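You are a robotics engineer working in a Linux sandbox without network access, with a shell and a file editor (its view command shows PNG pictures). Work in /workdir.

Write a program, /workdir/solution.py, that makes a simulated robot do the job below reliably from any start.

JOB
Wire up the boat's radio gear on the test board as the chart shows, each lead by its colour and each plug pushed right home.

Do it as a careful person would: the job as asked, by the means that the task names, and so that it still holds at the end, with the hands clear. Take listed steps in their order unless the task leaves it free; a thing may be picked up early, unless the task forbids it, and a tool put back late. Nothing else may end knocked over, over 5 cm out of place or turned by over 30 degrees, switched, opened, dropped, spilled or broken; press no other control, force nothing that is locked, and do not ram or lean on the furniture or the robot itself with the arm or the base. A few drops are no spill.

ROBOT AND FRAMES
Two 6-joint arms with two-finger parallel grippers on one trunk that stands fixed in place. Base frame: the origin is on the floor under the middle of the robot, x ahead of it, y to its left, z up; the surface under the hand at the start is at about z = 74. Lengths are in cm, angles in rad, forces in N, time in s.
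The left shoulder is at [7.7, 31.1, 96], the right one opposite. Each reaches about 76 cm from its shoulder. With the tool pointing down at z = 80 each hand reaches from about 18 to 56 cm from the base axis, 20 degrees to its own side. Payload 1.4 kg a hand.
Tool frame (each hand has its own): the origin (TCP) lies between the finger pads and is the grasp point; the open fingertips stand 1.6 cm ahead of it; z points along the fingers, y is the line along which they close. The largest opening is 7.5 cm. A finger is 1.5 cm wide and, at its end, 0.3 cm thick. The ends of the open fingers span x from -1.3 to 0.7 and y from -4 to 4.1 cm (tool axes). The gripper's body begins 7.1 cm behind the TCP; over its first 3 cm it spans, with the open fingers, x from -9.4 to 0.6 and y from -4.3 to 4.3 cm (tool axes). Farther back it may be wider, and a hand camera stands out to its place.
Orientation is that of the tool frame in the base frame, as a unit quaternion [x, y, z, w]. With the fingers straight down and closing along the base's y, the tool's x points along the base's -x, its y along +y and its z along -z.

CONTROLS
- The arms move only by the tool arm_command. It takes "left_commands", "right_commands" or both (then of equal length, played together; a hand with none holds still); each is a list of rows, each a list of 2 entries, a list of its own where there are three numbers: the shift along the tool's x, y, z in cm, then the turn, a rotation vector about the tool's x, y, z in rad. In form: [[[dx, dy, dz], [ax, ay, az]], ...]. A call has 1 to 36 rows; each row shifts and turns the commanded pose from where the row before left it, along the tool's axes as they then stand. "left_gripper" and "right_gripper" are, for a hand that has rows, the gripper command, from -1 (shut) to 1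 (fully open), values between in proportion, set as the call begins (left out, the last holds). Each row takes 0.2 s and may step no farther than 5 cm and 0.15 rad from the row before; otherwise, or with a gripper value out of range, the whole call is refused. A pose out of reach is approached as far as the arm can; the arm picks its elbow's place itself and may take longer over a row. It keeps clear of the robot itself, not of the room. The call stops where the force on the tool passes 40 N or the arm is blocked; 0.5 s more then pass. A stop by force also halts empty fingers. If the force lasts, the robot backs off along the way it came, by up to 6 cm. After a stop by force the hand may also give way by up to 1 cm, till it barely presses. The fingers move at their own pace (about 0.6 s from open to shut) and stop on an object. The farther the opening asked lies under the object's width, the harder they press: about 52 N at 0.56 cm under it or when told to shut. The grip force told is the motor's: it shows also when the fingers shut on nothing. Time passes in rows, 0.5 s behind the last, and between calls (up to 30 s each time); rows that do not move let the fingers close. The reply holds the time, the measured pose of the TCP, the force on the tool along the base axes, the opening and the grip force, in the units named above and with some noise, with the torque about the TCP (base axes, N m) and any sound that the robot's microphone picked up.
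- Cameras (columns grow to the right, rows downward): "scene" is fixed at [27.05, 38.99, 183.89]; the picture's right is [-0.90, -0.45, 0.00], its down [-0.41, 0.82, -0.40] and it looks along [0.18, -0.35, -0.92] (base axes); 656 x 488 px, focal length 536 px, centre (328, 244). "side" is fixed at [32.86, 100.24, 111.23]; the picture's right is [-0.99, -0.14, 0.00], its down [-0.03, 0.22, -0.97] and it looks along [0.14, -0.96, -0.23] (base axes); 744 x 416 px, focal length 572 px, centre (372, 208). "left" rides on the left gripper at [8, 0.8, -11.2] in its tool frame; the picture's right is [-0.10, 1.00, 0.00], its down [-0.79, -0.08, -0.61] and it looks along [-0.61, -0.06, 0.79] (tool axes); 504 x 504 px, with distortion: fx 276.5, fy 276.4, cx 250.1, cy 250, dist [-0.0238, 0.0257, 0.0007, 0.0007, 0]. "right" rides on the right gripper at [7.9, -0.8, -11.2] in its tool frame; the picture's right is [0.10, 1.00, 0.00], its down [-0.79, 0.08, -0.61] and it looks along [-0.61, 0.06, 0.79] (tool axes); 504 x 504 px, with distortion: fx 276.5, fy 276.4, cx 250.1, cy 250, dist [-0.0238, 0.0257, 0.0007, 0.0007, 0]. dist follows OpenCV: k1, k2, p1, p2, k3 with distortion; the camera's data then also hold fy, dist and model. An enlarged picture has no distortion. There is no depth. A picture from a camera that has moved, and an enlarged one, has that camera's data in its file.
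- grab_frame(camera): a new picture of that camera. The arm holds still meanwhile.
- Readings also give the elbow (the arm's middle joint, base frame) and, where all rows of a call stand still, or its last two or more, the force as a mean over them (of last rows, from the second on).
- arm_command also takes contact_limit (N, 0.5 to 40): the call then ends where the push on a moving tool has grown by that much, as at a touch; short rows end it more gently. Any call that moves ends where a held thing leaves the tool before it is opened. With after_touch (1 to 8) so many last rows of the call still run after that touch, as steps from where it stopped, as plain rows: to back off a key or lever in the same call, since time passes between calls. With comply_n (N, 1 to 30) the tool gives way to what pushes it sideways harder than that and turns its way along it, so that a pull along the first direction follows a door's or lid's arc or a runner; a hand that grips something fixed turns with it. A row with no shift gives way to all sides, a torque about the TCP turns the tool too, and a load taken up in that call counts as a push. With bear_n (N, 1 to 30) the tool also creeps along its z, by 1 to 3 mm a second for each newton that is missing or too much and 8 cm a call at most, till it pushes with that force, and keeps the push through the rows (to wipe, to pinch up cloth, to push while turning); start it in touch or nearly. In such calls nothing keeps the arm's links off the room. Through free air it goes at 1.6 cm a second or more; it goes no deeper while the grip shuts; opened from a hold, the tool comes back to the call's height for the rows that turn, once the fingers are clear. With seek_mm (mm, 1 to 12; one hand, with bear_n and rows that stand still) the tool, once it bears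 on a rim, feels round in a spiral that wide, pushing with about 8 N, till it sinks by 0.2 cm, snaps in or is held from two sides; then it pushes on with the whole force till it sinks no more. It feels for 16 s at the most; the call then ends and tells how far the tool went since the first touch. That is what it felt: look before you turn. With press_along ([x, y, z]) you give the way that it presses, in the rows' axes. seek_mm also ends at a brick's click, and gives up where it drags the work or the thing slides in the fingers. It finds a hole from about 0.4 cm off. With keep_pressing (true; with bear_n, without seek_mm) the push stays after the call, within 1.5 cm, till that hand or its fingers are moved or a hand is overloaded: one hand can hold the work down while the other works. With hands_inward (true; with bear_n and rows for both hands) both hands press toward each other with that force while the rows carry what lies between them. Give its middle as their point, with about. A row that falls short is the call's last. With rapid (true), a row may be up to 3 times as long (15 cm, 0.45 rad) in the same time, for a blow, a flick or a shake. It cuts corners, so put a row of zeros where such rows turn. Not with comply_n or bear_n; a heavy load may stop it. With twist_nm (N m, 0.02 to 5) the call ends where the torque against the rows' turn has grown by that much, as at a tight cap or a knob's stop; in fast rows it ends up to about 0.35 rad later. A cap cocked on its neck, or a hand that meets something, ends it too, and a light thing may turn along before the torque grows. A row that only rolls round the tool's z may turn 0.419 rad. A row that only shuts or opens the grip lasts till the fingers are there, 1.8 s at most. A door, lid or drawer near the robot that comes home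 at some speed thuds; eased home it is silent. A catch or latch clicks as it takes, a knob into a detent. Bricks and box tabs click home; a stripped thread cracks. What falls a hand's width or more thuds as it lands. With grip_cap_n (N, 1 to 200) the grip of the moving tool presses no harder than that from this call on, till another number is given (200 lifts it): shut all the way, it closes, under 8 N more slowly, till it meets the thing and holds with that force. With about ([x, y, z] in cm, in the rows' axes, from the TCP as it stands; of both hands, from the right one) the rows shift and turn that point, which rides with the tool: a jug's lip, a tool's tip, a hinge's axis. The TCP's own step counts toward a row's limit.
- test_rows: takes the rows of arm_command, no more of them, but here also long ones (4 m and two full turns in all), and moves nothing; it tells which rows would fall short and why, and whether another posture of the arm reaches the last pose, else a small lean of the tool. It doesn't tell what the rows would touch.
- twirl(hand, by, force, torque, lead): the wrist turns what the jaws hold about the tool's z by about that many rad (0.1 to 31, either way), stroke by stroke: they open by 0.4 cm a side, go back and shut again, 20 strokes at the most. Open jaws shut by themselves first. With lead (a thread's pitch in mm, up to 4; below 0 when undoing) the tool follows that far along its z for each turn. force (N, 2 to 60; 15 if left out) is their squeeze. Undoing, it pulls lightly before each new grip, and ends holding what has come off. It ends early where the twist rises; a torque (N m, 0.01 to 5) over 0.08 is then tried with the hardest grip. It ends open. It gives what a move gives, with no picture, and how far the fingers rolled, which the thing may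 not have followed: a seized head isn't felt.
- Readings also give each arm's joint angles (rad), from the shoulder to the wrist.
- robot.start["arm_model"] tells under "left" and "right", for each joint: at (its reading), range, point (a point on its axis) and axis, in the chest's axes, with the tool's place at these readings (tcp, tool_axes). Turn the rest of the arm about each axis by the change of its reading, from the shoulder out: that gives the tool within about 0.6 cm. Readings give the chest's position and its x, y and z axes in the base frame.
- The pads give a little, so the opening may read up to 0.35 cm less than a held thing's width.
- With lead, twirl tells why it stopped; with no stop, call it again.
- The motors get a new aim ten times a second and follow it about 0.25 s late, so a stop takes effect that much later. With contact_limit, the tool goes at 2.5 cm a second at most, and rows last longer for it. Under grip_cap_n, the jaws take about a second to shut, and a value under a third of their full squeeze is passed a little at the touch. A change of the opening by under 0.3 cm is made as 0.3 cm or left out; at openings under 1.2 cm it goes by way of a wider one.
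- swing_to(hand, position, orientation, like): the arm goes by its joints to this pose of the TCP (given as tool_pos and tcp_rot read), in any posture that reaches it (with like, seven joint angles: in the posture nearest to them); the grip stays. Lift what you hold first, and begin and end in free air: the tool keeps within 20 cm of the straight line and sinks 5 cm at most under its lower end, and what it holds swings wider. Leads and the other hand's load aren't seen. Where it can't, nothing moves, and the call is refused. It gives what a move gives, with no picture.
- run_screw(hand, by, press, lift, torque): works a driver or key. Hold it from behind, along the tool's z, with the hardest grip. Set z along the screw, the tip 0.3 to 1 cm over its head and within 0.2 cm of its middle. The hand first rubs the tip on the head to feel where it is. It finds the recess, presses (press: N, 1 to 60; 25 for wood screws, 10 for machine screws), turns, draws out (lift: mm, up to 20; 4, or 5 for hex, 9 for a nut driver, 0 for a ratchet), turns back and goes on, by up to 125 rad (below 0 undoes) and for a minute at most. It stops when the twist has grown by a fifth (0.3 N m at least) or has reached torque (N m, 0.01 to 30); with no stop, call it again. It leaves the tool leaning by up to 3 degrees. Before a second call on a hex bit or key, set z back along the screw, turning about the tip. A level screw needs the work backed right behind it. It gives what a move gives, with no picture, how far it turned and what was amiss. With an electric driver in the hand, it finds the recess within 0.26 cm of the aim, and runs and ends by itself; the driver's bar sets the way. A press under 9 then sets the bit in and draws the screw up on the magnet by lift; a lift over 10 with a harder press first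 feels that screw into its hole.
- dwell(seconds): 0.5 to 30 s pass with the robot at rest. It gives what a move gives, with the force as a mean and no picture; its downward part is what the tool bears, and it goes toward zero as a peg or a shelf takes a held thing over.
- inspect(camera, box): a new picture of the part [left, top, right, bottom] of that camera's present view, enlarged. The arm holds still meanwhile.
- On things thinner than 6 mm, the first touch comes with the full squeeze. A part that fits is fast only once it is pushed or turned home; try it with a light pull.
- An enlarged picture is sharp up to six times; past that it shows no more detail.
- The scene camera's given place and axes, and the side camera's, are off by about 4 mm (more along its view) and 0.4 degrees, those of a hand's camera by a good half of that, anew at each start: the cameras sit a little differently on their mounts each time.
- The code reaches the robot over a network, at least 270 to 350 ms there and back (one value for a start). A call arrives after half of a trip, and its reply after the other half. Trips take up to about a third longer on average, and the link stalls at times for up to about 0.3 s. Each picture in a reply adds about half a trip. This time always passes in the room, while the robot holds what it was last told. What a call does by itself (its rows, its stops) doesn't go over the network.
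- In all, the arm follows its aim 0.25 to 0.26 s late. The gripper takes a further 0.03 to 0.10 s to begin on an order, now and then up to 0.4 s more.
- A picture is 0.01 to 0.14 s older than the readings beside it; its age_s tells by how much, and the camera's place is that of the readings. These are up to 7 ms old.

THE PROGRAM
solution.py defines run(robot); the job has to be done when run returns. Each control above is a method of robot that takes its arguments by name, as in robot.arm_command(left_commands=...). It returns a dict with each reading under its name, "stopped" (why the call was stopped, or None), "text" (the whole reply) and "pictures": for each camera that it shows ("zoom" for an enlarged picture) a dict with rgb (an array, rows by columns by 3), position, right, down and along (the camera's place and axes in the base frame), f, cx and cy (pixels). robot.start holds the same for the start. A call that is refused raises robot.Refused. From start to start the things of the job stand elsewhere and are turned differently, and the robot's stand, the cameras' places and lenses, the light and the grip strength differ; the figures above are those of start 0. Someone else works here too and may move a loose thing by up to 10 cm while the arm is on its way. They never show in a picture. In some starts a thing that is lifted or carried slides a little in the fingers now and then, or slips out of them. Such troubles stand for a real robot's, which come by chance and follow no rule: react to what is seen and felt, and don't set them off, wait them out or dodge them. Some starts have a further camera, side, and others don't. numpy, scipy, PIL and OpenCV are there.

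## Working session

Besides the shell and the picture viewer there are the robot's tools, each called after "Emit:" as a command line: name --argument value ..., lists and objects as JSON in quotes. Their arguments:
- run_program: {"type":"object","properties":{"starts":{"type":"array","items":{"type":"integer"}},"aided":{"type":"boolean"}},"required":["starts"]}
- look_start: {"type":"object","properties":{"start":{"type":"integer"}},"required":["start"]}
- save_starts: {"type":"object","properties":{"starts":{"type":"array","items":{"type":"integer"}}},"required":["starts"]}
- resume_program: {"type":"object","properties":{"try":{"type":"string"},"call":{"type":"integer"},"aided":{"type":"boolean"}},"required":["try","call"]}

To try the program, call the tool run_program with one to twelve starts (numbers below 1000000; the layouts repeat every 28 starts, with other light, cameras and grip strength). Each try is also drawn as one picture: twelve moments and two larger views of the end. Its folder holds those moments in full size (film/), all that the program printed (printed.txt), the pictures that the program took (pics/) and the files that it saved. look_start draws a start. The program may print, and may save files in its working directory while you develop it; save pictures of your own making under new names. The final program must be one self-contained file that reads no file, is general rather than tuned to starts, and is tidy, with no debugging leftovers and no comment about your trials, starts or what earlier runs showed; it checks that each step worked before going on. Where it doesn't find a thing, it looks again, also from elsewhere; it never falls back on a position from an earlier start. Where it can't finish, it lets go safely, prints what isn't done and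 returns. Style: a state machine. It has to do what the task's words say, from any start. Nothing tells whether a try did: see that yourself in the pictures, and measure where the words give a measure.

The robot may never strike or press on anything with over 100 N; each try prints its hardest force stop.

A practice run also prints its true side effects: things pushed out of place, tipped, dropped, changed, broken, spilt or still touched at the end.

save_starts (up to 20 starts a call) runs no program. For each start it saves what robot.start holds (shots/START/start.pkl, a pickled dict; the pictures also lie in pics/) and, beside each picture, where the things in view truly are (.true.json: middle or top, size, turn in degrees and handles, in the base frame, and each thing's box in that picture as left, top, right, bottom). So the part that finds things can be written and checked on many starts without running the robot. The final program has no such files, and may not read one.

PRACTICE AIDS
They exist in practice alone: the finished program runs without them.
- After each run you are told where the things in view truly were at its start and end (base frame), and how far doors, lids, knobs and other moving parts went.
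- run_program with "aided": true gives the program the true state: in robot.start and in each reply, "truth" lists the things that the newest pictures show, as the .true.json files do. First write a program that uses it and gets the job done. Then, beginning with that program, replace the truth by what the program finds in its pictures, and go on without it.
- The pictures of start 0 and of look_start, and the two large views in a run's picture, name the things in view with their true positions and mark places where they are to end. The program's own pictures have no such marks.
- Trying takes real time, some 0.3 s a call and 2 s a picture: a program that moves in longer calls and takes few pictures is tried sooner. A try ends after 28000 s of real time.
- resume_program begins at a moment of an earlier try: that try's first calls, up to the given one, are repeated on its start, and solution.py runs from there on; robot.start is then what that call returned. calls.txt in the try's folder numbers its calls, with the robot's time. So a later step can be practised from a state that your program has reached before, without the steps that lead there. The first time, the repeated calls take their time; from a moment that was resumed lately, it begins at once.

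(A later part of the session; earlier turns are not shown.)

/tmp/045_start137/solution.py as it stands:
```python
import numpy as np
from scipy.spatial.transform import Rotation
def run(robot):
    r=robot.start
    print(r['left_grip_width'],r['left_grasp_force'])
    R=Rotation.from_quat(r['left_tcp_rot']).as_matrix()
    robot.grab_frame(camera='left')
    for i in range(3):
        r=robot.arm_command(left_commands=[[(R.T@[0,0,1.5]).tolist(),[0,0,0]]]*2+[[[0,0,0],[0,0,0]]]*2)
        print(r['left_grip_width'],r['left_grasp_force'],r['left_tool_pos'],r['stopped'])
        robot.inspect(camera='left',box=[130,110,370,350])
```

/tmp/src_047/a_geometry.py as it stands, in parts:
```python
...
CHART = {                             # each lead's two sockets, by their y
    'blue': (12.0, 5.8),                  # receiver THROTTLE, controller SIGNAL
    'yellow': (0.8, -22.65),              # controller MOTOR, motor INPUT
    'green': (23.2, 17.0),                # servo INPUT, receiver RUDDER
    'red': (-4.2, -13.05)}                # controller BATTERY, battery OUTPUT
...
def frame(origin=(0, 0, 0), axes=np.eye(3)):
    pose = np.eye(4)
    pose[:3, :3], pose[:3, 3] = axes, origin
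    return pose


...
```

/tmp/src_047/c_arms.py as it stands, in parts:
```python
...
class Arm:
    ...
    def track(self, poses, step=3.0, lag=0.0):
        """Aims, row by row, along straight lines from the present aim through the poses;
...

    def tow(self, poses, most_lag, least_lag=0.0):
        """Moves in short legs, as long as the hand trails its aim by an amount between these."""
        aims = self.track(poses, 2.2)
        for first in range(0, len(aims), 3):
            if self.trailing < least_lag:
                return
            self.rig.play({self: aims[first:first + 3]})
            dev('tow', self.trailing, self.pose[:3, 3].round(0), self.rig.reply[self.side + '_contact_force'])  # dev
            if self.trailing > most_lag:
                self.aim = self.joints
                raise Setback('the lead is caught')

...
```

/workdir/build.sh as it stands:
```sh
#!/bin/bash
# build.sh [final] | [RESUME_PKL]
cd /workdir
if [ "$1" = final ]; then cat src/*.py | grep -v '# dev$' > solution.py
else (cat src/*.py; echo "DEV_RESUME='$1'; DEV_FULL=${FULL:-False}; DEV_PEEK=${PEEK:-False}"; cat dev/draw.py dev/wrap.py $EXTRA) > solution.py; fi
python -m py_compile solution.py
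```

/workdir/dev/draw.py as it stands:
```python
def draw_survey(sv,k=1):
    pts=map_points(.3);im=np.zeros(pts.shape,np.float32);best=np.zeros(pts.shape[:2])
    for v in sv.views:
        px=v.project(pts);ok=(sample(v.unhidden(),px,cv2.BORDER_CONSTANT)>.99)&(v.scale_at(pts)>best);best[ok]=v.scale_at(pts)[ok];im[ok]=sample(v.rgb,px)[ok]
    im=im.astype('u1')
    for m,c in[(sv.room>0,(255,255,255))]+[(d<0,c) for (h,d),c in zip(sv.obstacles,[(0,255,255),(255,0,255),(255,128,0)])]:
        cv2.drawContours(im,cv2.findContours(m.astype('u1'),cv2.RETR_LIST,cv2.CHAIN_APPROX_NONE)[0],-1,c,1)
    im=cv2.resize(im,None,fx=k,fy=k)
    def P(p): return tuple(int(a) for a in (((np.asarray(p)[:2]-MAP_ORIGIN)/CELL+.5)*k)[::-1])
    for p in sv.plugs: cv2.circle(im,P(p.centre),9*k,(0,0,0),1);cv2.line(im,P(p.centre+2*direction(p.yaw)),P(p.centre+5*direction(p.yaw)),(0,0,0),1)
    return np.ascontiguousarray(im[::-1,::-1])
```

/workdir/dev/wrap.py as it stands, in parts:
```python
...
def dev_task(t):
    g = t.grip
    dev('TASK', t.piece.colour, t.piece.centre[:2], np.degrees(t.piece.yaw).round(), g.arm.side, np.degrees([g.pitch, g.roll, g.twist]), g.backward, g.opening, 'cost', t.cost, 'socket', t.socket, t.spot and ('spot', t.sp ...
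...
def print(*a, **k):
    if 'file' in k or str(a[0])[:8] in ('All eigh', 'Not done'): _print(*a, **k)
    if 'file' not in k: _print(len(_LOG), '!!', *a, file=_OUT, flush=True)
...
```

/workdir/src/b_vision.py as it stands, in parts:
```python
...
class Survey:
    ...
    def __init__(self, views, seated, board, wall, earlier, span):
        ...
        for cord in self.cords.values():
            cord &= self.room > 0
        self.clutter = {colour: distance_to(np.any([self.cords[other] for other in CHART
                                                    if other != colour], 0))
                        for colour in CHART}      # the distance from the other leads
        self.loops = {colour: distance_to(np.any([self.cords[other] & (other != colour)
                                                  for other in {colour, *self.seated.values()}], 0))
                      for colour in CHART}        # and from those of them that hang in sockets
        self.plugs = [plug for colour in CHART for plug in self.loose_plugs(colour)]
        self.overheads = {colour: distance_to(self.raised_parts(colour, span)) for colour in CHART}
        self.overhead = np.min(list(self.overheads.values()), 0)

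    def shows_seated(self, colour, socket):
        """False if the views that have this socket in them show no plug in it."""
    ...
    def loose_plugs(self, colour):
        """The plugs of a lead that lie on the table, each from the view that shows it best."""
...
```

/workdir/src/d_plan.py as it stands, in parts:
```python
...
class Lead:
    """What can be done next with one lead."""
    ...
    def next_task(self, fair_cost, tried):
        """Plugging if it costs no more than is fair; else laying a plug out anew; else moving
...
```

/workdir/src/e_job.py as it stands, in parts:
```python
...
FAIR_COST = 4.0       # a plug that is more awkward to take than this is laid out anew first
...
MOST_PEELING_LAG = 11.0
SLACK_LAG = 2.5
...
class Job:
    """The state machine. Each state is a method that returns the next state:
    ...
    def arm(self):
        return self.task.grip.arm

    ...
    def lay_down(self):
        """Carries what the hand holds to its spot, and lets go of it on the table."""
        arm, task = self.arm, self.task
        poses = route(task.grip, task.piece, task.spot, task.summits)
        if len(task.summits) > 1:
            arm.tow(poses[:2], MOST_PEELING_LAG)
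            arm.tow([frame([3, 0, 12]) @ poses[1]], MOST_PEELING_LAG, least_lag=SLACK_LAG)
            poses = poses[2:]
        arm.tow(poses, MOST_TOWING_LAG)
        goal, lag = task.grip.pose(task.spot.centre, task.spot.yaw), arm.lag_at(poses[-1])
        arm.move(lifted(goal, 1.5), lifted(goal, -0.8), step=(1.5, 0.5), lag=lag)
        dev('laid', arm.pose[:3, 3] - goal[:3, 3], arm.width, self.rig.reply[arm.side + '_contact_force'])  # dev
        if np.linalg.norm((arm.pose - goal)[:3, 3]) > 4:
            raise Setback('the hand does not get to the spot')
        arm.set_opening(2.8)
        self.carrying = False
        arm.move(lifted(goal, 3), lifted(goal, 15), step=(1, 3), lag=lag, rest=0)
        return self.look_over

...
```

View /workdir/v/t.png

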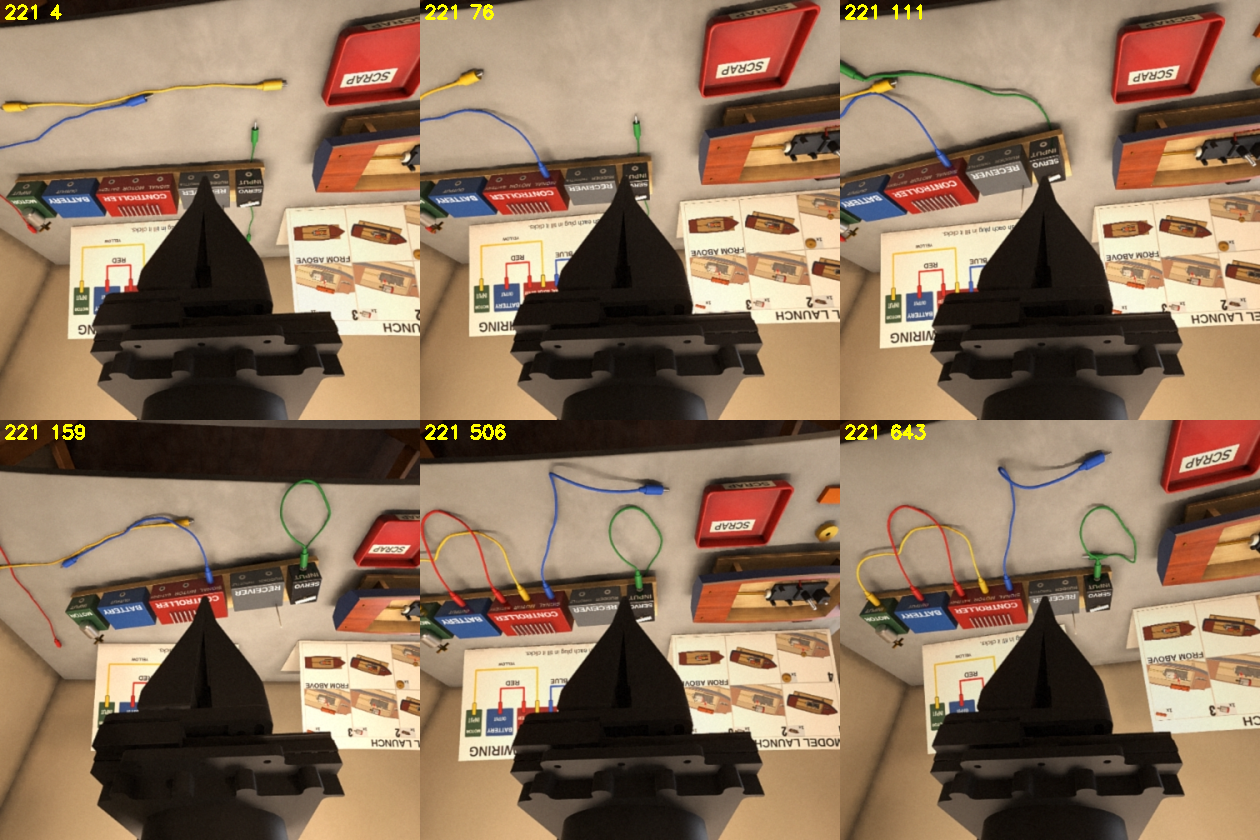

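```bash
cd /workdir && for d in runs/0[345]*; do n=${d##*start}; l=$((n%28)); if [ $l = 25 -o $l = 16 ]; then echo "== $d (layout $l)"; awk '/TASK green.*\[\[/ && !s {s=1} s&&/ (TASK|tow|board|!!) /{print; if($2=="board") exit}' $d/dev.txt | cut -c1-170 | awk 'NR<=9 || /board|!!/'; fi; done 2>/dev/null | head -150
```

```text
== runs/033_start16 (layout 16)
== runs/034_start16 (layout 16)
5 TASK green [-10.4  26. ] -174.00 left [20.  0.  0.] True 3.20 cost 4.55 socket None ('spot', array([-10.2,  23. ]), 72) [[-3.0, 31.0, 26.0], [-22.0, 31.0, 28.0]] None
15 tow 2.26 [-11.  29.   8.] [4.4, -2.2, -7.6]
16 tow 3.43 [-11.  30.  12.] [4.5, -3.0, -10.6]
17 tow 4.73 [-9. 30. 16.] [2.0, -1.4, -9.6]
18 tow 6.11 [-7. 30. 20.] [1.3, -2.9, -10.0]
19 tow 6.92 [-6. 30. 21.] [-0.9, -1.7, -12.2]
20 tow 2.93 [-10.  30.  25.] [4.9, -2.1, -6.7]
21 tow 1.93 [-15.  31.  27.] [5.3, -1.2, -4.9]
22 tow 1.03 [-21.  31.  29.] [0.7, -0.4, 1.0]
38 board [48.64 -1.24] -6.69 skews [-0.04  0.49 -0.07 -0.91  1.83 -3.66] [ 0.06 -0.49 -0.22  1.06 -1.1  -2.61]
== runs/034_start25 (layout 25)
5 TASK green [-6.6 24.2] -180.00 left [20.  0.  0.] True 3.20 cost 4.38 socket None ('spot', array([-10.2,   3.4]), -108) [[-3.0, 30.0, 26.0], [-24.0, 30.0, 28.0]] None
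15 tow 3.67 [-8. 26.  5.] [4.0, -4.7, -11.9]
16 tow 4.31 [-9. 28. 10.] [1.3, -4.2, -9.2]
17 tow 4.75 [-8. 29. 15.] [0.0, -1.1, -9.3]
18 tow 6.02 [-7. 29. 20.] [0.3, -1.5, -9.5]
19 tow 7.04 [-7. 29. 21.] [1.8, -2.6, -12.5]
19 !! lay_down: the lead is caught
20 TASK green [-5.85 29.  ] 180.00 left [20.  0.  0.] True 3.20 cost 0 socket None ('spot', array([-6.86, 23.64]), -179) () None
21 tow 5.56 [-4. 30. 20.] [-3.3, -0.5, -2.3]
21 !! lay_down: the lead is caught
25 !! lay_down: the lead is caught
37 board [49.85  1.05] 2.10 skews [ 0.08 -0.14  0.86  1.01 -2.4  -0.94] [-0.14  0.11  1.05 -0.84 -3.84  2.55]
== runs/035_start16 (layout 16)
5 TASK green [-10.4  26. ] -174.00 left [20.  0.  0.] True 3.20 cost 4.57 socket None ('spot', array([-10.2,  23. ]), 72) [[2.0, 31.0, 12.0], [11.0, 31.0, 15.0], [11.0, 3
15 tow 2.51 [-10.  29.   8.] [5.7, -2.9, -8.3]
16 tow 2.96 [-10.  30.  10.] [1.5, -3.6, -6.3]
17 tow 4.34 [-6. 30. 10.] [-3.4, -2.0, -3.9]
18 tow 6.64 [-2. 30.  9.] [-7.6, -1.3, -5.4]
19 tow 6.51 [ 4. 30. 11.] [-6.2, -2.4, -7.2]
20 tow 9.10 [ 5. 30. 13.] [-4.8, -1.6, -10.3]
20 !! lay_down: the lead is caught
21 TASK green [ 6.83 29.75] -180.00 left [20.  0.  0.] True 3.20 cost 0 socket None ('spot', array([-11.49,  25.91]), -172) () None
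22 !! lay_down: the lead is caught
25 !! lay_down: the lead is caught
31 !! lay_down: the lead is caught
38 board [52.58 -0.83] -15.40 skews [-0.54  0.66 -0.49 -2.2   2.13 -2.93] [ 0.28 -0.52 -0.75  1.09 -1.71 -3.46]
== runs/035_start25 (layout 25)
5 TASK green [-6.6 24.2] -180.00 left [20.  0.  0.] True 3.20 cost 4.38 socket None ('spot', array([-10.2,   3.4]), -108) [[2.0, 30.0, 12.0], [11.0, 30.0, 15.0], [11.0, 3
15 tow 2.68 [-8. 26.  6.] [1.8, -2.1, -7.5]
16 tow 3.99 [-8. 28.  9.] [2.0, -2.8, -8.7]
17 tow 6.42 [-6. 28.  8.] [1.4, -2.8, -7.2]
18 tow 8.17 [-3. 28.  9.] [-3.4, -2.6, -8.7]
18 !! lay_down: the lead is caught
19 TASK green [-2.02 28.27] 179.00 left [20.  0.  0.] True 3.20 cost 0 socket None ('spot', array([-6.77, 23.66]), -179) () None
20 tow 3.38 [ 0. 29. 13.] [-4.1, -1.0, -8.0]
21 tow 5.60 [ 0. 28. 13.] [2.7, -0.1, -1.3]
21 !! lay_down: the lead is caught
25 !! lay_down: the lead is caught
37 board [52.42  1.7 ] -3.36 skews [ 0.12 -0.25  0.9   1.34 -2.15 -1.09] [-0.21  0.13  0.69 -0.26 -3.64  2.49]
== runs/036_start16 (layout 16)
== runs/036_start25 (layout 25)
== runs/037_start16 (layout 16)
5 TASK green [-10.6  26. ] -174.00 left [20.  0.  0.] True 3.20 cost 4.54 socket None ('spot', array([-10.2,  23. ]), 72) [[-3.0, 31.0, 26.0], [-22.0, 31.0, 28.0]] None
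15 tow 2.49 [-10.  29.   8.] [5.7, -3.2, -8.6]
16 tow 3.91 [-11.  30.  11.] [3.2, -2.5, -10.2]
17 tow 5.70 [-10.  30.  15.] [0.8, -1.8, -10.4]
18 tow 6.45 [-7. 30. 20.] [0.2, -2.3, -8.8]
19 tow 7.72 [-7. 30. 20.] [-0.9, -1.8, -12.7]
20 tow 4.32 [-4. 30. 29.] [-3.7, -1.5, -10.7]
21 tow 2.48 [-0. 31. 42.] [-3.2, -0.2, -1.5]
22 tow 0.94 [-7. 31. 36.] [2.9, 0.5, 3.2]
41 board [50.38 -0.69] -10.33 skews [-0.11  0.25 -0.35 -1.16  2.1  -3.88] [ 0.04 -0.25 -0.29  1.26 -1.06 -2.36]
== runs/037_start25 (layout 25)
5 TASK green [-6.6 24.2] -180.00 left [20.  0.  0.] True 3.20 cost 4.38 socket None ('spot', array([-10.2,   3.4]), -108) [[-3.0, 30.0, 26.0], [-24.0, 30.0, 28.0]] None
15 tow 2.48 [-8. 27.  6.] [0.4, -1.0, -5.4]
16 tow 3.95 [-9. 29. 10.] [0.6, -2.6, -7.5]
17 tow 4.87 [-8. 29. 15.] [0.7, -0.8, -10.0]
18 tow 5.91 [-7. 29. 20.] [-0.6, -1.0, -7.9]
19 tow 6.61 [-6. 29. 21.] [-0.2, -1.0, -9.2]
20 tow 3.74 [-4. 29. 30.] [-2.8, -0.8, -9.1]
21 tow 1.43 [-0. 30. 41.] [-2.8, 0.9, -2.1]
22 tow 0.72 [-7. 30. 36.] [2.5, 0.0, 1.6]
40 board [50.98  1.47] -2.65 skews [ 0.08  0.02  0.64  0.91 -2.6   0.93] [-0.07 -0.01  1.41 -1.32 -2.83  3.06]
== runs/037_start53 (layout 25)
5 TASK green [-6.4 24.4] -180.00 left [20.  0.  0.] True 3.20 cost 4.41 socket None ('spot', array([-10.2,   3.4]), -108) [[-3.0, 30.0, 26.0], [-24.0, 30.0, 28.0]] None
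15 tow 3.59 [-9. 26.  6.] [2.0, -3.8, -11.1]
16 tow 4.31 [-9. 29. 10.] [1.6, -3.9, -9.5]
17 tow 5.55 [-8. 29. 15.] [0.8, -1.6, -10.2]
18 tow 6.02 [-7. 29. 20.] [-0.3, -1.4, -9.5]
19 tow 6.96 [-7. 29. 21.] [0.6, -1.2, -10.5]
20 tow 0.96 [-1. 30. 34.] [-2.5, -0.9, -1.5]
21 tow 1.28 [-7. 30. 32.] [1.0, -0.3, 1.0]
22 tow 1.24 [-13.  30.  31.] [1.2, -0.5, 0.7]
39 board [49.65  1.21] -0.93 skews [ 0.12  0.    0.19  1.05 -1.    1.05] [-0.18 -0.02  0.38 -1.01 -1.33  3.38]
== runs/038_start44 (layout 16)
171 TASK green [-10.2  26. ] -174.00 left [20.  0.  0.] True 3.20 cost 5.05 socket None ('spot', array([-14.4,  23. ]), 72) [[-3.0, 31.0, 26.0], [-23.0, 31.0, 28.0]] None
181 tow 2.29 [-9. 29.  8.] [4.6, -2.1, -7.1]
182 tow 3.19 [-9. 29. 12.] [5.0, -2.2, -8.9]
183 tow 5.34 [-8. 29. 16.] [1.8, -2.5, -10.4]
184 tow 6.87 [-6. 30. 21.] [1.8, -1.5, -9.4]
185 tow 4.05 [-4. 30. 30.] [-3.0, -0.8, -9.5]
186 tow 1.73 [ 0. 30. 41.] [-2.5, -0.3, -2.0]
187 tow 0.86 [-6. 30. 36.] [2.5, -0.8, 1.8]
188 tow 0.64 [-12.  30.  34.] [2.9, -0.1, 1.9]
206 board [49.29 -0.81] -7.67 skews [-0.06  0.54 -0.08 -0.89  2.34 -4.23] [ 0.09 -0.56 -0.11  1.16 -1.48 -3.58]
== runs/038_start81 (layout 25)
165 TASK green [-6.4 24.2] -180.00 left [20.  0.  0.] True 3.20 cost 4.29 socket None ('spot', array([-18.6,   2. ]), -120) [[-3.0, 30.0, 26.0], [-23.0, 30.0, 28.0]] None
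175 tow 3.23 [-8. 26.  6.] [3.4, -3.8, -9.9]
176 tow 4.05 [-8. 29. 10.] [2.7, -3.2, -9.0]
177 tow 5.42 [-8. 29. 15.] [1.1, -3.5, -12.2]
178 tow 6.08 [-7. 29. 20.] [1.7, -2.5, -11.3]
179 tow 6.88 [-6. 29. 21.] [0.0, -2.6, -9.8]
180 !! lay_down: arm_command stopped: stopped in row 3 (left hand): the held thing left the tool; the commanded pose is now the measured one
187 board [49.2   1.13] 1.17 skews [ 0.06  0.03  0.07  0.94 -0.46 -0.13] [-0.13 -0.03  0.43 -1.06 -1.82  2.34]
== runs/039_start72 (layout 16)
83 TASK green [-10.4  26. ] -174.00 left [20.  0.  0.] True 3.20 cost 5.37 socket None ('spot', array([-15.8,   3.4]), -108) [[-3.0, 31.0, 26.0], [-23.0, 31.0, 32.0]] Non
94 tow 2.07 [-11.  29.   8.] [4.4, -2.3, -6.9]
95 tow 3.33 [-10.  30.  12.] [4.3, -2.3, -10.4]
96 tow 5.30 [-9. 29. 15.] [2.4, -2.6, -11.3]
97 tow 6.50 [-7. 29. 19.] [0.6, -1.1, -11.4]
98 tow 7.31 [-7. 30. 21.] [0.5, -2.1, -10.5]
99 tow 2.42 [-3. 30. 31.] [-3.4, -1.0, -4.6]
100 tow 2.24 [-8. 30. 31.] [3.9, -0.8, -4.9]
101 tow 0.55 [-14.  31.  33.] [0.8, -0.2, 0.9]
118 board [49.77 -0.82] -8.01 skews [-0.1   0.43 -0.07 -1.66  2.07 -4.13] [ 0.17 -0.37  0.2   0.83 -1.74 -3.66]
== runs/042_start100 (layout 16)
65 TASK green [-10.4  26. ] -174.00 left [20.  0.  0.] True 3.20 cost 4.48 socket None ('spot', array([-8.8, -5. ]), -108) [[-3.0, 30.0, 26.0], [-21.0, 30.0, 30.0]] None
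75 tow 2.55 [-10.  29.   7.] [7.0, -2.7, -8.8]
76 tow 2.99 [-10.  30.  11.] [4.0, -2.2, -11.1]
77 tow 4.65 [-8. 30. 15.] [3.9, -2.0, -11.4]
78 tow 5.71 [-6. 30. 20.] [1.5, -2.9, -10.0]
79 tow 6.89 [-6. 30. 21.] [0.5, -1.9, -11.7]
80 tow 4.12 [-4. 30. 30.] [-2.2, -1.2, -11.4]
81 tow 2.31 [-0. 30. 41.] [-3.8, -0.7, -1.9]
82 tow 0.89 [-6. 30. 36.] [2.8, -0.1, 1.2]
102 board [50.19 -0.94] -9.14 skews [ 0.08  0.54  0.94 -1.52  0.55 -3.58] [ 0.07 -0.52  0.02  1.24 -1.62 -2.9 ]
== runs/043_start137 (layout 25)
91 TASK green [-6.4 24.2] -180.00 left [20.  0.  0.] True 3.20 cost 4.17 socket None ('spot', array([-21.4,  -2.2]), -132) [[-3.0, 30.0, 26.0], [-24.0, 30.0, 30.0]] None
101 tow 3.45 [-8. 26.  6.] [4.0, -4.6, -9.4]
102 tow 3.96 [-9. 29. 10.] [2.1, -3.2, -11.4]
103 tow 4.85 [-8. 29. 15.] [-0.2, -2.6, -9.3]
104 tow 6.28 [-7. 29. 20.] [-0.1, -2.9, -11.0]
105 tow 6.80 [-6. 29. 21.] [0.7, -1.3, -11.8]
106 tow 1.90 [-3. 30. 32.] [-3.2, -0.4, -5.9]
107 tow 1.31 [-8. 30. 31.] [2.8, -0.8, -1.6]
108 tow 1.43 [-14.  30.  30.] [4.4, -1.6, -4.1]
126 board [50.29  1.48] -0.14 skews [-0.02  0.01  0.16  0.88 -1.8   0.14] [-0.13  0.01  0.71 -1.09 -2.34  2.59]
== runs/047_start156 (layout 16)
66 TASK green [-10.6  26. ] -174.00 left [20.  0.  0.] True 3.20 cost 4.84 socket None ('spot', array([-8.8, -5. ]), -108) [[-3.0, 31.0, 26.0], [-22.0, 31.0, 30.0]] None
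76 tow 2.27 [-11.  29.   8.] [3.1, -2.4, -6.5]
77 tow 1.49 [-10.  31.  13.] [0.1, -0.6, -1.7]
78 tow 1.58 [-7. 31. 18.] [0.3, 0.1, -2.2]
79 tow 1.67 [-4. 31. 24.] [0.1, -0.1, -2.4]
80 tow 1.95 [-4. 31. 25.] [0.8, -0.7, -1.4]
81 tow 1.13 [-9. 31. 28.] [2.1, -0.8, 0.7]
82 tow 1.11 [-15.  31.  30.] [1.9, -0.1, 1.9]
83 tow 1.14 [-21.  31.  31.] [0.9, -0.9, 1.2]
```

```bash
cd /workdir && grep -n "BOARD_BOXES\|BOARD_FITTINGS\|CORD_LENGTH" -A3 src/b_vision.py | head -40; cat /tmp/pass.py; cat dev/x_draw2.py
```

```text
89:    low, high = (BOARD_BOXES[:, :3] - origin) * slope, (BOARD_BOXES[:, 3:] - origin) * slope
90-    entries = np.minimum(low, high)
91-    near, far = entries.max(-1), np.maximum(low, high).min(-1)
92-    lengths = np.where((near < far) & (near > 0), near, np.inf)
--
95:    return np.where(np.isfinite(length), box + len(BOARD_BOXES) * top, -1), length
96-
97-
98-def board_edges():
--
101:    for box, axis in product(BOARD_BOXES, range(3)):
102-        first, second = [other for other in range(3) if other != axis]
103-        run = np.arange(box[axis] + 0.4, box[axis + 3] - 0.3, 0.8 if axis == 1 else 0.45)
104-        for a, b in product(box[first::3], box[second::3]):
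--
119:    for index, box in enumerate(BOARD_BOXES[1:], 1):
120-        across = np.arange(box[1] + 0.5, box[4])
121-        patches[index] = [[0, y, z] for y in across for z in (2.7, box[5] - 0.5)]
122:        patches[index + len(BOARD_BOXES)] = [[x, y, box[5]] for y in across for x in (0.5, 3.8, 6)]
123-    small, free = view.shades[::2, ::2], view.unhidden()[::2, ::2]
124-    likeness = {row: free * (np.exp(-(((small - BOARD_SHADES[row]) * SHADE_WEIGHTS) ** 2).sum(-1)
125-                                    / 0.06) - 0.25) for row in patches}
--
462:        boxes = np.vstack([BOARD_BOXES, BOARD_FITTINGS]
463-                          + [[-4, y - 0.6, 0, 0, y + 0.6, 4.3] for y in self.seated])
464-        beyond = np.maximum(boxes[:, :3] - centres[:, None], centres[:, None] - boxes[:, 3:])
465-        room = (np.linalg.norm(beyond.clip(0), axis=-1) + beyond.max(-1).clip(None, 0)).min(1)
import sys;sys.path.insert(0,'/workdir/dev')
from plan2 import *
from plan2 import G
R={}
for d in sorted(glob.glob('/workdir/runs/04[2347]*')):
    if os.path.exists(d+'/state0.pkl'): R[int(d.split('start')[1])%28]=d.split('/')[-1]
for k in sorted(R):
    job=surveyed(R[k],0,load(R[k]));out='%2d'%k
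    for col in('red','green'):
        L=G['Lead'](job.survey,job.rig,col);p=min(L.plugs,key=lambda p:p.centre[0]);c=job.survey.trace_cord(p,32);c2=c[(c[:,0]>-1.5)&(c[:,0]<10)]
        out+=' | %s (%.0f,%.0f) end (%.0f,%.1f) min %.1f'%(col[0],*p.centre[:2],*c[-1,:2],abs(c2[:,1]).min() if len(c2) else 99)
    print(out,flush=True)
def _choose(self):
    if self.rounds >= 2: return None
    self.rounds += 1
    self.task = Lead(self.survey, self.rig, ('red', 'green')[self.rounds - 1]).next_task(FAIR_COST, [])
    if not self.task: return self.choose
    dev_task(self.task)
    return self.hover
_choose.__name__ = 'choose'
Job.choose = _choose
```

```bash
cd /workdir && python dev/plan2.py 051_start221 107 155 && grep -n "def find_plugs" -A48 src/b_vision.py
```

```text
107 green [-16.6  -0.8] -138 left [35.  0.  0.] back=0 op 3.2 cost 5.1 sock 23.2 rem 0 1.2s wall -35.8
155 blue [ -7.6 -21.6] -72 left [35.  0.  0.] back=0 op 3.2 cost 4.1 sock 12.0 rem 0 1.3s wall -35.7
287:def find_plugs(view, colour, places):
288-    """The plugs of a colour that lie at any of these places, the likeliest first. Other
289-    cords may run across them."""
290-    own = view.lead_mask(colour) * view.unhidden()
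291-    others = np.max([view.lead_mask(other) for other in CHART if other != colour], 0)
292-    covered = np.clip(own + 0.75 * cv2.dilate(others, np.ones((3, 3))) * view.unhidden(), 0, 1)
293-
294-    def at(mask, points):
295-        return sample(mask, view.project(points), cv2.BORDER_CONSTANT)
296-
297-    disc = np.array([0.4 * direction(yaw) for yaw in np.arange(6) * np.pi / 3] + [np.zeros(3)])
298-    places = places[np.concatenate([at(covered, part[None])[0] for part in
299-                                    np.array_split(places, len(places) // 30000 + 1)]) > 0.3]
300-    if len(places):
301-        places = places[:30000]
302-        around = places[:, None] + disc
303-        places = places[(at(covered, around).mean(1) > 0.6) & (at(own, around).mean(1) > 0.1)]
304-    if not len(places):
305-        return []
306-    yaws, wanted = rad(np.arange(-180, 180, 6)), TEMPLATE_WEIGHTS.clip(0)
307-    scores = np.zeros((len(yaws), len(places)))
308-    for row, yaw in zip(scores, yaws):
309-        points = places[:, None] + apply(turned(UP * yaw), TEMPLATE_POINTS)
310-        shown = at(own, points)
311-        row += at(covered, points) @ wanted + shown @ (TEMPLATE_WEIGHTS - wanted)
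312-        row *= shown @ wanted > 0.6
313-    plugs = []
314-    while scores.max() > 0.95:
315-        turn, place = np.unravel_index(scores.argmax(), scores.shape)
316-        plugs.append(Plug(colour, places[place], yaws[turn], scores.max()))
317-        scores[:, np.linalg.norm(places - places[place], axis=1) < 2.8] = 0
318-    return plugs
319-
320-
321-def find_wall(view, board):
322-    """The y, in the base frame, at which the table ends on the right."""
323-    ys = board[1, 3] - np.arange(36, 62, CELL)
324-    points = np.stack(np.broadcast_arrays(np.arange(32, 60.0)[:, None], ys, TABLE_HEIGHT), -1)
325-    pixels = view.project(apply(inverse(board), points))
326-    shown = sample(view.unhidden(), pixels, cv2.BORDER_CONSTANT) > 0.99
327-    shades = ndimage.uniform_filter1d(sample(view.shades, pixels) * [0.5, 1, 1], 3, axis=1)
328-    steps = np.ma.array(shades[:, 4:] - shades[:, :-4],
329-                        mask=np.dstack([~(shown[:, 4:] & shown[:, :-4])] * 3))
330-    sizes = np.linalg.norm(np.ma.median(steps, 0).filled(0), axis=1) * (steps.count(0)[:, 0] > 7)
331-    dev('wall', ys[2 + sizes.argmax()], sizes.max(), np.sort(sizes[abs(np.arange(len(sizes)) - sizes.argmax()) > 6])[-1])  # dev
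332-    return ys[2 + sizes.argmax()] if sizes.max() > 0.05 else ys[-1]
333-
334-
335-class Survey:
```

View /workdir/v/t.png

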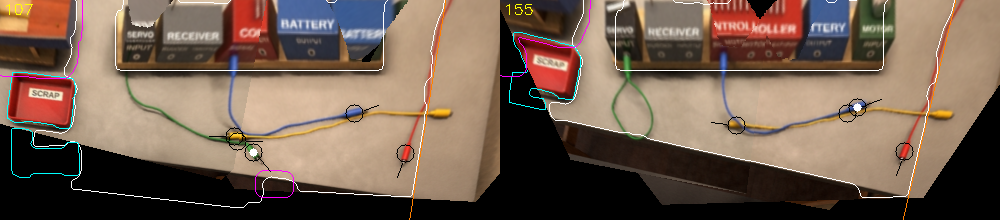

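```bash
cd /workdir && cp -r src /tmp/src_051 && python - <<'E'
p='src/c_arms.py';s=open(p).read()
s=s.replace('''    def tow(self, poses, most_lag, least_lag=0.0):
        """Moves in short legs, as long as the hand trails its aim by an amount between these."""
        aims = self.track(poses, 2.2)
        for first in range(0, len(aims), 3):
            if self.trailing < least_lag:
                return
''','''    def tow(self, poses, most_lag):
        """Moves in short legs, as long as the hand trails its aim by no more than this."""
        aims = self.track(poses, 2.2)
        for first in range(0, len(aims), 3):
''')
open(p,'w').write(s)
p='src/e_job.py';s=open(p).read()
s=s.replace('''            arm.tow([frame([3, 0, 12]) @ poses[1]], MOST_PEELING_LAG, least_lag=SLACK_LAG)
''','''            if arm.trailing > SLACK_LAG:      # the board lies on the cord: lift the whole lead out
                arm.tow([frame([3, 0, 12]) @ poses[1]], MOST_PEELING_LAG)
''')
open(p,'w').write(s)
p='src/b_vision.py';s=open(p).read()
s=s.replace('''        self.plugs = [plug for colour in CHART for plug in self.loose_plugs(colour)]
''','''        plugs = [plug for colour in CHART for plug in self.loose_plugs(colour)]
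        self.plugs = [plug for plug in plugs if plug.score > 1.15 or not any(
            other.score > plug.score and np.linalg.norm(other.centre - plug.centre) < 1.5
            for other in plugs)]                  # a cord on another lead's plug looks like a plug
''')
open(p,'w').write(s)
E
python dev/plan2.py 051_start221 107; grep -h '^[0-9]* plugs' runs/04[2347]*/dev.txt runs/051*/dev.txt | python -c "
import sys,re,numpy as np
n=0
for l in sys.stdin:
    P=[(m[0],float(m[1]),float(m[2]),float(m[4])) for m in re.findall(r'(\w)\(([-\d.]+),([-\d.]+),([-\d]+)\|([\d.]+)\)',l)];n+=1
    for a in P:
        for b in P:
            if b[3]>a[3] and np.hypot(a[1]-b[1],a[2]-b[2])<1.5: print(a,b)
print(n)"; cat dev/seq.py | head -30
```

```text
107 green [-16.6  -0.8] -138 left [35.  0.  0.] back=0 op 3.2 cost 8.0 sock None rem 0 spot [-18.6 -17.6] -120 summit [] 6.2s wall -35.8
('y', -8.2, -31.0, 1.02) ('r', -7.6, -30.8, 1.16)
('g', -14.4, 2.4, 1.1) ('y', -13.4, 3.0, 1.3)
822
"""python dev/seq.py 'GLOB'... : one line per try: tasks as colour+kind (P plug, L lay, D draw, C cord pinch, r recover-lay), ! setback, * seated"""
import sys,re,glob
for d in sorted(sum([glob.glob('/workdir/runs/'+p) for p in sys.argv[1:]],[])):
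    out=''
    for l in open(d+'/dev.txt'):
        w=l.split()
        if len(w)<2: continue
        if w[1]=='TASK':
            k='P' if 'socket None' not in l else 'r' if 'cost 0 ' in l else 'C' if not l.strip().endswith('None') else 'D' if '[[' in l else 'L'
            out+=' '+w[2][0]+k
        if w[1]=='push': out+='*' if 'snap' in l else '.'
        if w[1]=='!!': out+=(' OK' if 'All eight' in l else ' FAIL' if 'Not done' in l else '!')
        if w[1]=='STOPPED': out+='S'
    print(d[d.rfind('/')+1:].replace('_start','-'),out)
```

```bash
cd /workdir && cat > dev/x_draw3.py <<'E'
def _choose(self):
    if self.rounds >= 1: return None
    self.rounds += 1
    self.task = Lead(self.survey, self.rig, 'green').next_task(FAIR_COST, [])
    if not self.task: return self.choose
    dev_task(self.task)
    return self.hover
_choose.__name__ = 'choose'
Job.choose = _choose
E
EXTRA=dev/x_draw3.py ./build.sh
```

```text
(no output)
```

Emit:
run_program --starts '[221,25,53,81,137,249,277,16]' --aided true

```text
start 221: the program ran to its end; ended at 72 s after 43 calls; force stops 0; side effects: none; picture: runs/052_start221/film.png
truly, at the start (base frame, cm): green lead middle [61.5, 25.1, 74.3]; green plug middle [43.2, 25.1, 74.6], turned 90.0 degrees; green plug middle [79.8, 25.2, 74.6], turned -90.0 degrees; blue lead middle [38.9, -11.1, 74.2]; blue plug middle [35.1, 6.8, 74.6], turned 12.0 degrees; blue plug middle [42.7, -29.0, 74.6], turned -168.0 degrees; yellow lead middle [34.5, 6.7, 74.2]; yellow plug middle [35.0, 27.3, 74.6], turned -1.0 degrees; yellow plug middle [34.2, -13.9, 74.6], turned 179.0 degrees; red lead middle [51.1, -34.9, 74.2]; red plug middle [33.1, -32.4, 74.6], turned 82.0 degrees; red plug middle [68.9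, -37.5, 74.6], turned -98.0 degrees; radio test board middle [54.4, 0.7, 80.4], turned -91.0 degrees; scrap tray middle [33.5, 41.0, 75.4], turned -90.0 degrees
truly, at the end (base frame, cm): green lead middle [30.9, 12.8, 74.4]; green plug middle [29.1, -4.4, 74.6], turned 133.0 degrees; green plug middle [36.3, 29.6, 74.9], turned 85.0 degrees; blue lead middle [38.9, -11.1, 74.2]; blue plug middle [35.1, 6.8, 74.6], turned 12.0 degrees; blue plug middle [42.7, -29.0, 74.6], turned -168.0 degrees; yellow lead middle [34.6, 5.2, 74.2]; yellow plug middle [34.6, 25.7, 74.7], turned 5.0 degrees; yellow plug middle [34.3, -15.3, 74.6], turned 173.0 degrees; red lead middle [51.1, -34.9, 74.2]; red plug middle [33.1, -32.4, 74.6], turned 82.0 degrees; red plug middle [68.9, -37.5, 74.6], turned -98.0 degrees; scrap tray middle [33.5, 41.0, 75.4], turned -90.0 degrees; launch hull middle [47.0, 55.0, 79.0], turned -90.0 degrees; motor clamp middle [31.8, 57.0, 74.5], turned -95.0 degrees; thumb nut middle [37.3, 57.0, 74.8], turned 0.0 degrees
Not done: blue (2 not home), yellow (2 not home), green (2 not home), red (2 not home)

start 25: the program ran to its end; ended at 72 s after 42 calls; force stops 0; side effects: none; picture: runs/052_start25/film.png
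truly, at the start (base frame, cm): green lead middle [61.5, 25.1, 74.3]; green plug middle [43.2, 25.1, 74.6], turned 90.0 degrees; green plug middle [79.8, 25.2, 74.6], turned -90.0 degrees; blue lead middle [38.9, -11.1, 74.2]; blue plug middle [35.1, 6.8, 74.6], turned 12.0 degrees; blue plug middle [42.7, -29.0, 74.6], turned -168.0 degrees; yellow lead middle [34.5, 6.7, 74.2]; yellow plug middle [35.0, 27.3, 74.6], turned -1.0 degrees; yellow plug middle [34.2, -13.9, 74.6], turned 179.0 degrees; red lead middle [51.1, -34.9, 74.2]; red plug middle [33.1, -32.4, 74.6], turned 82.0 degrees; red plug middle [68.9, -37.5, 74.6], turned -98.0 degrees; radio test board middle [54.4, 0.7, 80.4], turned -91.0 degrees; scrap tray middle [33.5, 41.0, 75.4], turned -90.0 degrees
truly, at the end (base frame, cm): green lead middle [35.8, 13.8, 74.9]; green plug middle [27.2, -0.4, 74.6], turned 9.0 degrees; blue lead middle [38.9, -11.1, 74.2]; blue plug middle [35.1, 6.8, 74.6], turned 12.0 degrees; blue plug middle [42.7, -29.0, 74.6], turned -168.0 degrees; yellow lead middle [34.5, 6.7, 74.2]; yellow plug middle [34.9, 27.3, 74.6], turned -1.0 degrees; yellow plug middle [34.1, -13.9, 74.6], turned 179.0 degrees; red lead middle [51.1, -34.9, 74.2]; red plug middle [33.1, -32.4, 74.6], turned 82.0 degrees; red plug middle [68.9, -37.5, 74.6], turned -98.0 degrees; scrap tray middle [33.5, 41.0, 75.4], turned -90.0 degrees; radio test board middle [51.3, 0.7, 80.8], turned -84.0 degrees; launch hull middle [47.0, 55.0, 79.0], turned -90.0 degrees; motor clamp middle [31.8, 57.0, 74.5], turned -95.0 degrees; thumb nut middle [37.3, 57.0, 74.8], turned 0.0 degrees
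Not done: blue (2 not home), yellow (2 not home), green (2 not home), red (2 not home)

start 53: the program ran to its end; ended at 72 s after 43 calls; force stops 0; side effects: none; picture: runs/052_start53/film.png
truly, at the start (base frame, cm): green lead middle [61.5, 25.1, 74.3]; green plug middle [43.2, 25.1, 74.6], turned 90.0 degrees; green plug middle [79.8, 25.2, 74.6], turned -90.0 degrees; blue lead middle [38.9, -11.1, 74.2]; blue plug middle [35.1, 6.8, 74.6], turned 12.0 degrees; blue plug middle [42.7, -29.0, 74.6], turned -168.0 degrees; yellow lead middle [34.5, 6.7, 74.2]; yellow plug middle [35.0, 27.3, 74.6], turned -1.0 degrees; yellow plug middle [34.2, -13.9, 74.6], turned 179.0 degrees; red lead middle [51.1, -34.9, 74.2]; red plug middle [33.1, -32.4, 74.6], turned 82.0 degrees; red plug middle [68.9, -37.5, 74.6], turned -98.0 degrees; radio test board middle [54.4, 0.7, 80.4], turned -91.0 degrees; scrap tray middle [33.5, 41.0, 75.4], turned -90.0 degrees
truly, at the end (base frame, cm): green lead middle [35.2, 11.2, 74.5]; green plug middle [28.2, -4.3, 74.6], turned 130.0 degrees; green plug middle [41.7, 27.6, 74.6], turned 163.0 degrees; blue lead middle [38.9, -11.1, 74.2]; blue plug middle [35.1, 6.8, 74.6], turned 12.0 degrees; blue plug middle [42.7, -29.0, 74.6], turned -168.0 degrees; yellow lead middle [34.5, 6.7, 74.2]; yellow plug middle [35.0, 27.3, 74.6], turned -1.0 degrees; yellow plug middle [34.2, -13.9, 74.6], turned 179.0 degrees; red lead middle [51.1, -34.9, 74.2]; red plug middle [33.1, -32.4, 74.6], turned 82.0 degrees; red plug middle [68.9, -37.5, 74.6], turned -98.0 degrees; scrap tray middle [33.5, 41.0, 75.4], turned -90.0 degrees; launch hull middle [47.0, 55.0, 79.0], turned -90.0 degrees; motor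 clamp middle [31.8, 57.0, 74.5], turned -95.0 degrees; radio test board middle [54.1, 1.0, 80.2], turned -90.0 degrees
Not done: blue (2 not home), yellow (2 not home), green (2 not home), red (2 not home)

start 81: the program ran to its end; ended at 70 s after 42 calls; force stops 0; side effects: none; picture: runs/052_start81/film.png
truly, at the start (base frame, cm): green lead middle [61.5, 25.1, 74.3]; green plug middle [43.2, 25.1, 74.6], turned 90.0 degrees; green plug middle [79.8, 25.2, 74.6], turned -90.0 degrees; blue lead middle [38.9, -11.1, 74.2]; blue plug middle [35.1, 6.8, 74.6], turned 12.0 degrees; blue plug middle [42.7, -29.0, 74.6], turned -168.0 degrees; yellow lead middle [34.5, 6.7, 74.2]; yellow plug middle [35.0, 27.3, 74.6], turned -1.0 degrees; yellow plug middle [34.2, -13.9, 74.6], turned 179.0 degrees; red lead middle [51.1, -34.9, 74.2]; red plug middle [33.1, -32.4, 74.6], turned 82.0 degrees; red plug middle [68.9, -37.5, 74.6], turned -98.0 degrees; scrap tray middle [33.5, 41.0, 75.4], turned -90.0 degrees; motor clamp middle [31.8, 57.0, 74.5], turned -95.0 degrees; thumb nut middle [37.3, 57.0, 74.8], turned 0.0 degrees; launch hull middle [47.0, 55.0, 79.0], turned -90.0 degrees
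truly, at the end (base frame, cm): green lead middle [35.8, 14.4, 74.4]; green plug middle [29.4, -2.2, 74.7], turned 140.0 degrees; green plug middle [42.7, 31.3, 74.6], turned -25.0 degrees; blue lead middle [38.9, -11.1, 74.2]; blue plug middle [35.1, 6.8, 74.6], turned 12.0 degrees; blue plug middle [42.7, -29.0, 74.6], turned -168.0 degrees; yellow lead middle [34.5, 6.7, 74.2]; yellow plug middle [34.9, 27.3, 74.6], turned -1.0 degrees; yellow plug middle [34.1, -13.9, 74.6], turned 179.0 degrees; red lead middle [51.1, -34.9, 74.2]; red plug middle [33.1, -32.4, 74.6], turned 82.0 degrees; red plug middle [68.9, -37.5, 74.6], turned -98.0 degrees; scrap tray middle [33.5, 41.0, 75.4], turned -90.0 degrees; launch hull middle [47.0, 55.0, 79.0], turned -90.0 degrees; motor clamp middle [31.8, 57.0, 74.5], turned -95.0 degrees; radio test board middle [54.0, 1.0, 80.2], turned -90.0 degrees
Not done: blue (2 not home), yellow (2 not home), green (2 not home), red (2 not home)

start 137: the program ran to its end; ended at 69 s after 42 calls; force stops 0; side effects: none; picture: runs/052_start137/film.png
truly, at the start (base frame, cm): green lead middle [61.5, 25.1, 74.3]; green plug middle [43.2, 25.1, 74.6], turned 90.0 degrees; green plug middle [79.8, 25.2, 74.6], turned -90.0 degrees; blue lead middle [38.9, -11.1, 74.2]; blue plug middle [35.1, 6.8, 74.6], turned 12.0 degrees; blue plug middle [42.7, -29.0, 74.6], turned -168.0 degrees; yellow lead middle [34.5, 6.7, 74.2]; yellow plug middle [35.0, 27.3, 74.6], turned -1.0 degrees; yellow plug middle [34.2, -13.9, 74.6], turned 179.0 degrees; red lead middle [51.1, -34.9, 74.2]; red plug middle [33.1, -32.4, 74.6], turned 82.0 degrees; red plug middle [68.9, -37.5, 74.6], turned -98.0 degrees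; radio test board middle [54.4, 0.7, 80.4], turned -91.0 degrees; scrap tray middle [33.5, 41.0, 75.4], turned -90.0 degrees
truly, at the end (base frame, cm): green lead middle [32.9, 14.6, 74.5]; green plug middle [29.3, -2.2, 74.6], turned 129.0 degrees; green plug middle [40.7, 30.5, 74.6], turned -57.0 degrees; blue lead middle [38.9, -11.1, 74.2]; blue plug middle [35.1, 6.8, 74.6], turned 12.0 degrees; blue plug middle [42.7, -29.0, 74.6], turned -168.0 degrees; yellow lead middle [34.5, 6.7, 74.2]; yellow plug middle [34.9, 27.3, 74.6], turned -1.0 degrees; yellow plug middle [34.2, -13.9, 74.6], turned 179.0 degrees; red lead middle [51.1, -34.9, 74.2]; red plug middle [33.1, -32.4, 74.6], turned 82.0 degrees; red plug middle [68.9, -37.5, 74.6], turned -98.0 degrees; scrap tray middle [33.5, 41.0, 75.4], turned -90.0 degrees; launch hull middle [47.0, 55.0, 79.0], turned -90.0 degrees; motor clamp middle [31.8, 57.0, 74.5], turned -95.0 degrees; thumb nut middle [37.3, 57.0, 74.8], turned 0.0 degrees
Not done: blue (2 not home), yellow (2 not home), green (2 not home), red (2 not home)

start 249: the program ran to its end; ended at 71 s after 43 calls; force stops 0; side effects: none; picture: runs/052_start249/film.png
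truly, at the start (base frame, cm): green lead middle [61.5, 25.1, 74.3]; green plug middle [43.2, 25.1, 74.6], turned 90.0 degrees; green plug middle [79.8, 25.2, 74.6], turned -90.0 degrees; blue lead middle [38.9, -11.1, 74.2]; blue plug middle [35.1, 6.8, 74.6], turned 12.0 degrees; blue plug middle [42.7, -29.0, 74.6], turned -168.0 degrees; yellow lead middle [34.5, 6.7, 74.2]; yellow plug middle [35.0, 27.3, 74.6], turned -1.0 degrees; yellow plug middle [34.2, -13.9, 74.6], turned 179.0 degrees; red lead middle [51.1, -34.9, 74.2]; red plug middle [33.1, -32.4, 74.6], turned 82.0 degrees; red plug middle [68.9, -37.5, 74.6], turned -98.0 degrees; radio test board middle [54.4, 0.7, 80.4], turned -91.0 degrees; scrap tray middle [33.5, 41.0, 75.4], turned -90.0 degrees
truly, at the end (base frame, cm): green lead middle [30.9, 12.4, 74.5]; green plug middle [28.6, -4.3, 74.6], turned 135.0 degrees; green plug middle [39.0, 27.9, 74.6], turned -28.0 degrees; blue lead middle [38.9, -11.1, 74.2]; blue plug middle [35.1, 6.8, 74.6], turned 12.0 degrees; blue plug middle [42.7, -29.0, 74.6], turned -168.0 degrees; yellow lead middle [34.5, 6.7, 74.2]; yellow plug middle [34.9, 27.3, 74.6], turned -1.0 degrees; yellow plug middle [34.1, -13.9, 74.6], turned 179.0 degrees; red lead middle [51.1, -34.9, 74.2]; red plug middle [33.1, -32.4, 74.6], turned 82.0 degrees; red plug middle [68.9, -37.5, 74.6], turned -98.0 degrees; scrap tray middle [33.5, 41.0, 75.4], turned -90.0 degrees; launch hull middle [47.0, 55.0, 79.0], turned -90.0 degrees; motor clamp middle [31.8, 57.0, 74.5], turned -95.0 degrees; radio test board middle [53.9, 0.9, 80.2], turned -90.0 degrees
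Not done: blue (2 not home), yellow (2 not home), green (2 not home), red (2 not home)

start 277: the program ran to its end; ended at 70 s after 43 calls; force stops 0; side effects: none; picture: runs/052_start277/film.png
truly, at the start (base frame, cm): green lead middle [61.5, 25.1, 74.3]; green plug middle [43.2, 25.1, 74.6], turned 90.0 degrees; green plug middle [79.8, 25.2, 74.6], turned -90.0 degrees; blue lead middle [38.9, -11.1, 74.2]; blue plug middle [35.1, 6.8, 74.6], turned 12.0 degrees; blue plug middle [42.7, -29.0, 74.6], turned -168.0 degrees; yellow lead middle [34.5, 6.7, 74.2]; yellow plug middle [35.0, 27.3, 74.6], turned -1.0 degrees; yellow plug middle [34.2, -13.9, 74.6], turned 179.0 degrees; red lead middle [51.1, -34.9, 74.2]; red plug middle [33.1, -32.4, 74.6], turned 82.0 degrees; red plug middle [68.9, -37.5, 74.6], turned -98.0 degrees; radio test board middle [54.4, 0.7, 80.4], turned -91.0 degrees; scrap tray middle [33.5, 41.0, 75.4], turned -90.0 degrees
truly, at the end (base frame, cm): green lead middle [32.9, 14.3, 74.4]; green plug middle [30.6, -1.3, 74.6], turned 136.0 degrees; green plug middle [44.8, 23.5, 74.6], turned -97.0 degrees; blue lead middle [38.9, -11.1, 74.2]; blue plug middle [35.1, 6.8, 74.6], turned 12.0 degrees; blue plug middle [42.7, -29.0, 74.6], turned -168.0 degrees; yellow lead middle [34.5, 6.7, 74.2]; yellow plug middle [35.0, 27.3, 74.6], turned -1.0 degrees; yellow plug middle [34.2, -13.9, 74.6], turned 179.0 degrees; red lead middle [51.1, -34.9, 74.2]; red plug middle [33.1, -32.4, 74.6], turned 82.0 degrees; red plug middle [68.9, -37.5, 74.6], turned -98.0 degrees; scrap tray middle [33.5, 41.0, 75.4], turned -90.0 degrees; launch hull middle [47.0, 55.0, 79.0], turned -90.0 degrees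; motor clamp middle [31.8, 57.0, 74.5], turned -95.0 degrees; radio test board middle [54.8, 1.1, 80.2], turned -92.0 degrees
Not done: blue (2 not home), yellow (2 not home), green (2 not home), red (2 not home)

start 16: the program ran to its end; ended at 72 s after 43 calls; force stops 0; side effects: none; picture: runs/052_start16/film.png
truly, at the start (base frame, cm): green lead middle [59.1, 26.1, 74.2]; green plug middle [40.8, 25.7, 74.6], turned 91.0 degrees; green plug middle [77.3, 26.3, 74.6], turned -89.0 degrees; blue lead middle [41.8, 0.1, 74.2]; blue plug middle [42.7, 18.4, 74.6], turned -3.0 degrees; blue plug middle [41.0, -18.1, 74.6], turned 177.0 degrees; yellow lead middle [36.2, -3.3, 74.2]; yellow plug middle [38.8, 17.1, 74.6], turned -7.0 degrees; yellow plug middle [33.8, -23.7, 74.6], turned 173.0 degrees; red lead middle [55.2, -28.1, 74.2]; red plug middle [37.4, -30.7, 74.6], turned 97.0 degrees; red plug middle [73.1, -25.5, 74.6], turned -82.0 degrees; radio test board middle [53.5, -1.6, 80.4], turned -96.0 degrees; scrap tray middle [38.5, 41.0, 75.4], turned -90.0 degrees
truly, at the end (base frame, cm): green lead middle [37.2, 11.7, 74.9]; green plug middle [40.5, -4.5, 74.6], turned 146.0 degrees; green plug middle [42.8, 26.0, 74.6], turned 115.0 degrees; blue lead middle [41.8, 0.1, 74.2]; blue plug middle [42.7, 18.4, 74.6], turned -3.0 degrees; blue plug middle [41.0, -18.1, 74.6], turned 177.0 degrees; yellow lead middle [36.1, -3.3, 74.2]; yellow plug middle [38.6, 17.1, 74.6], turned -9.0 degrees; yellow plug middle [33.7, -23.7, 74.6], turned 173.0 degrees; red lead middle [55.2, -28.1, 74.3]; red plug middle [37.3, -30.7, 74.6], turned 98.0 degrees; red plug middle [73.1, -25.6, 74.6], turned -82.0 degrees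; scrap tray middle [38.5, 41.0, 75.4], turned -90.0 degrees; motor clamp middle [36.8, 57.0, 74.5], turned -95.0 degrees; radio test board middle [55.0, -1.3, 80.3], turned -99.0 degrees; launch hull middle [52.0, 55.0, 79.0], turned -90.0 degrees
Not done: blue (2 not home), yellow (2 not home), green (2 not home), red (2 not home)
```

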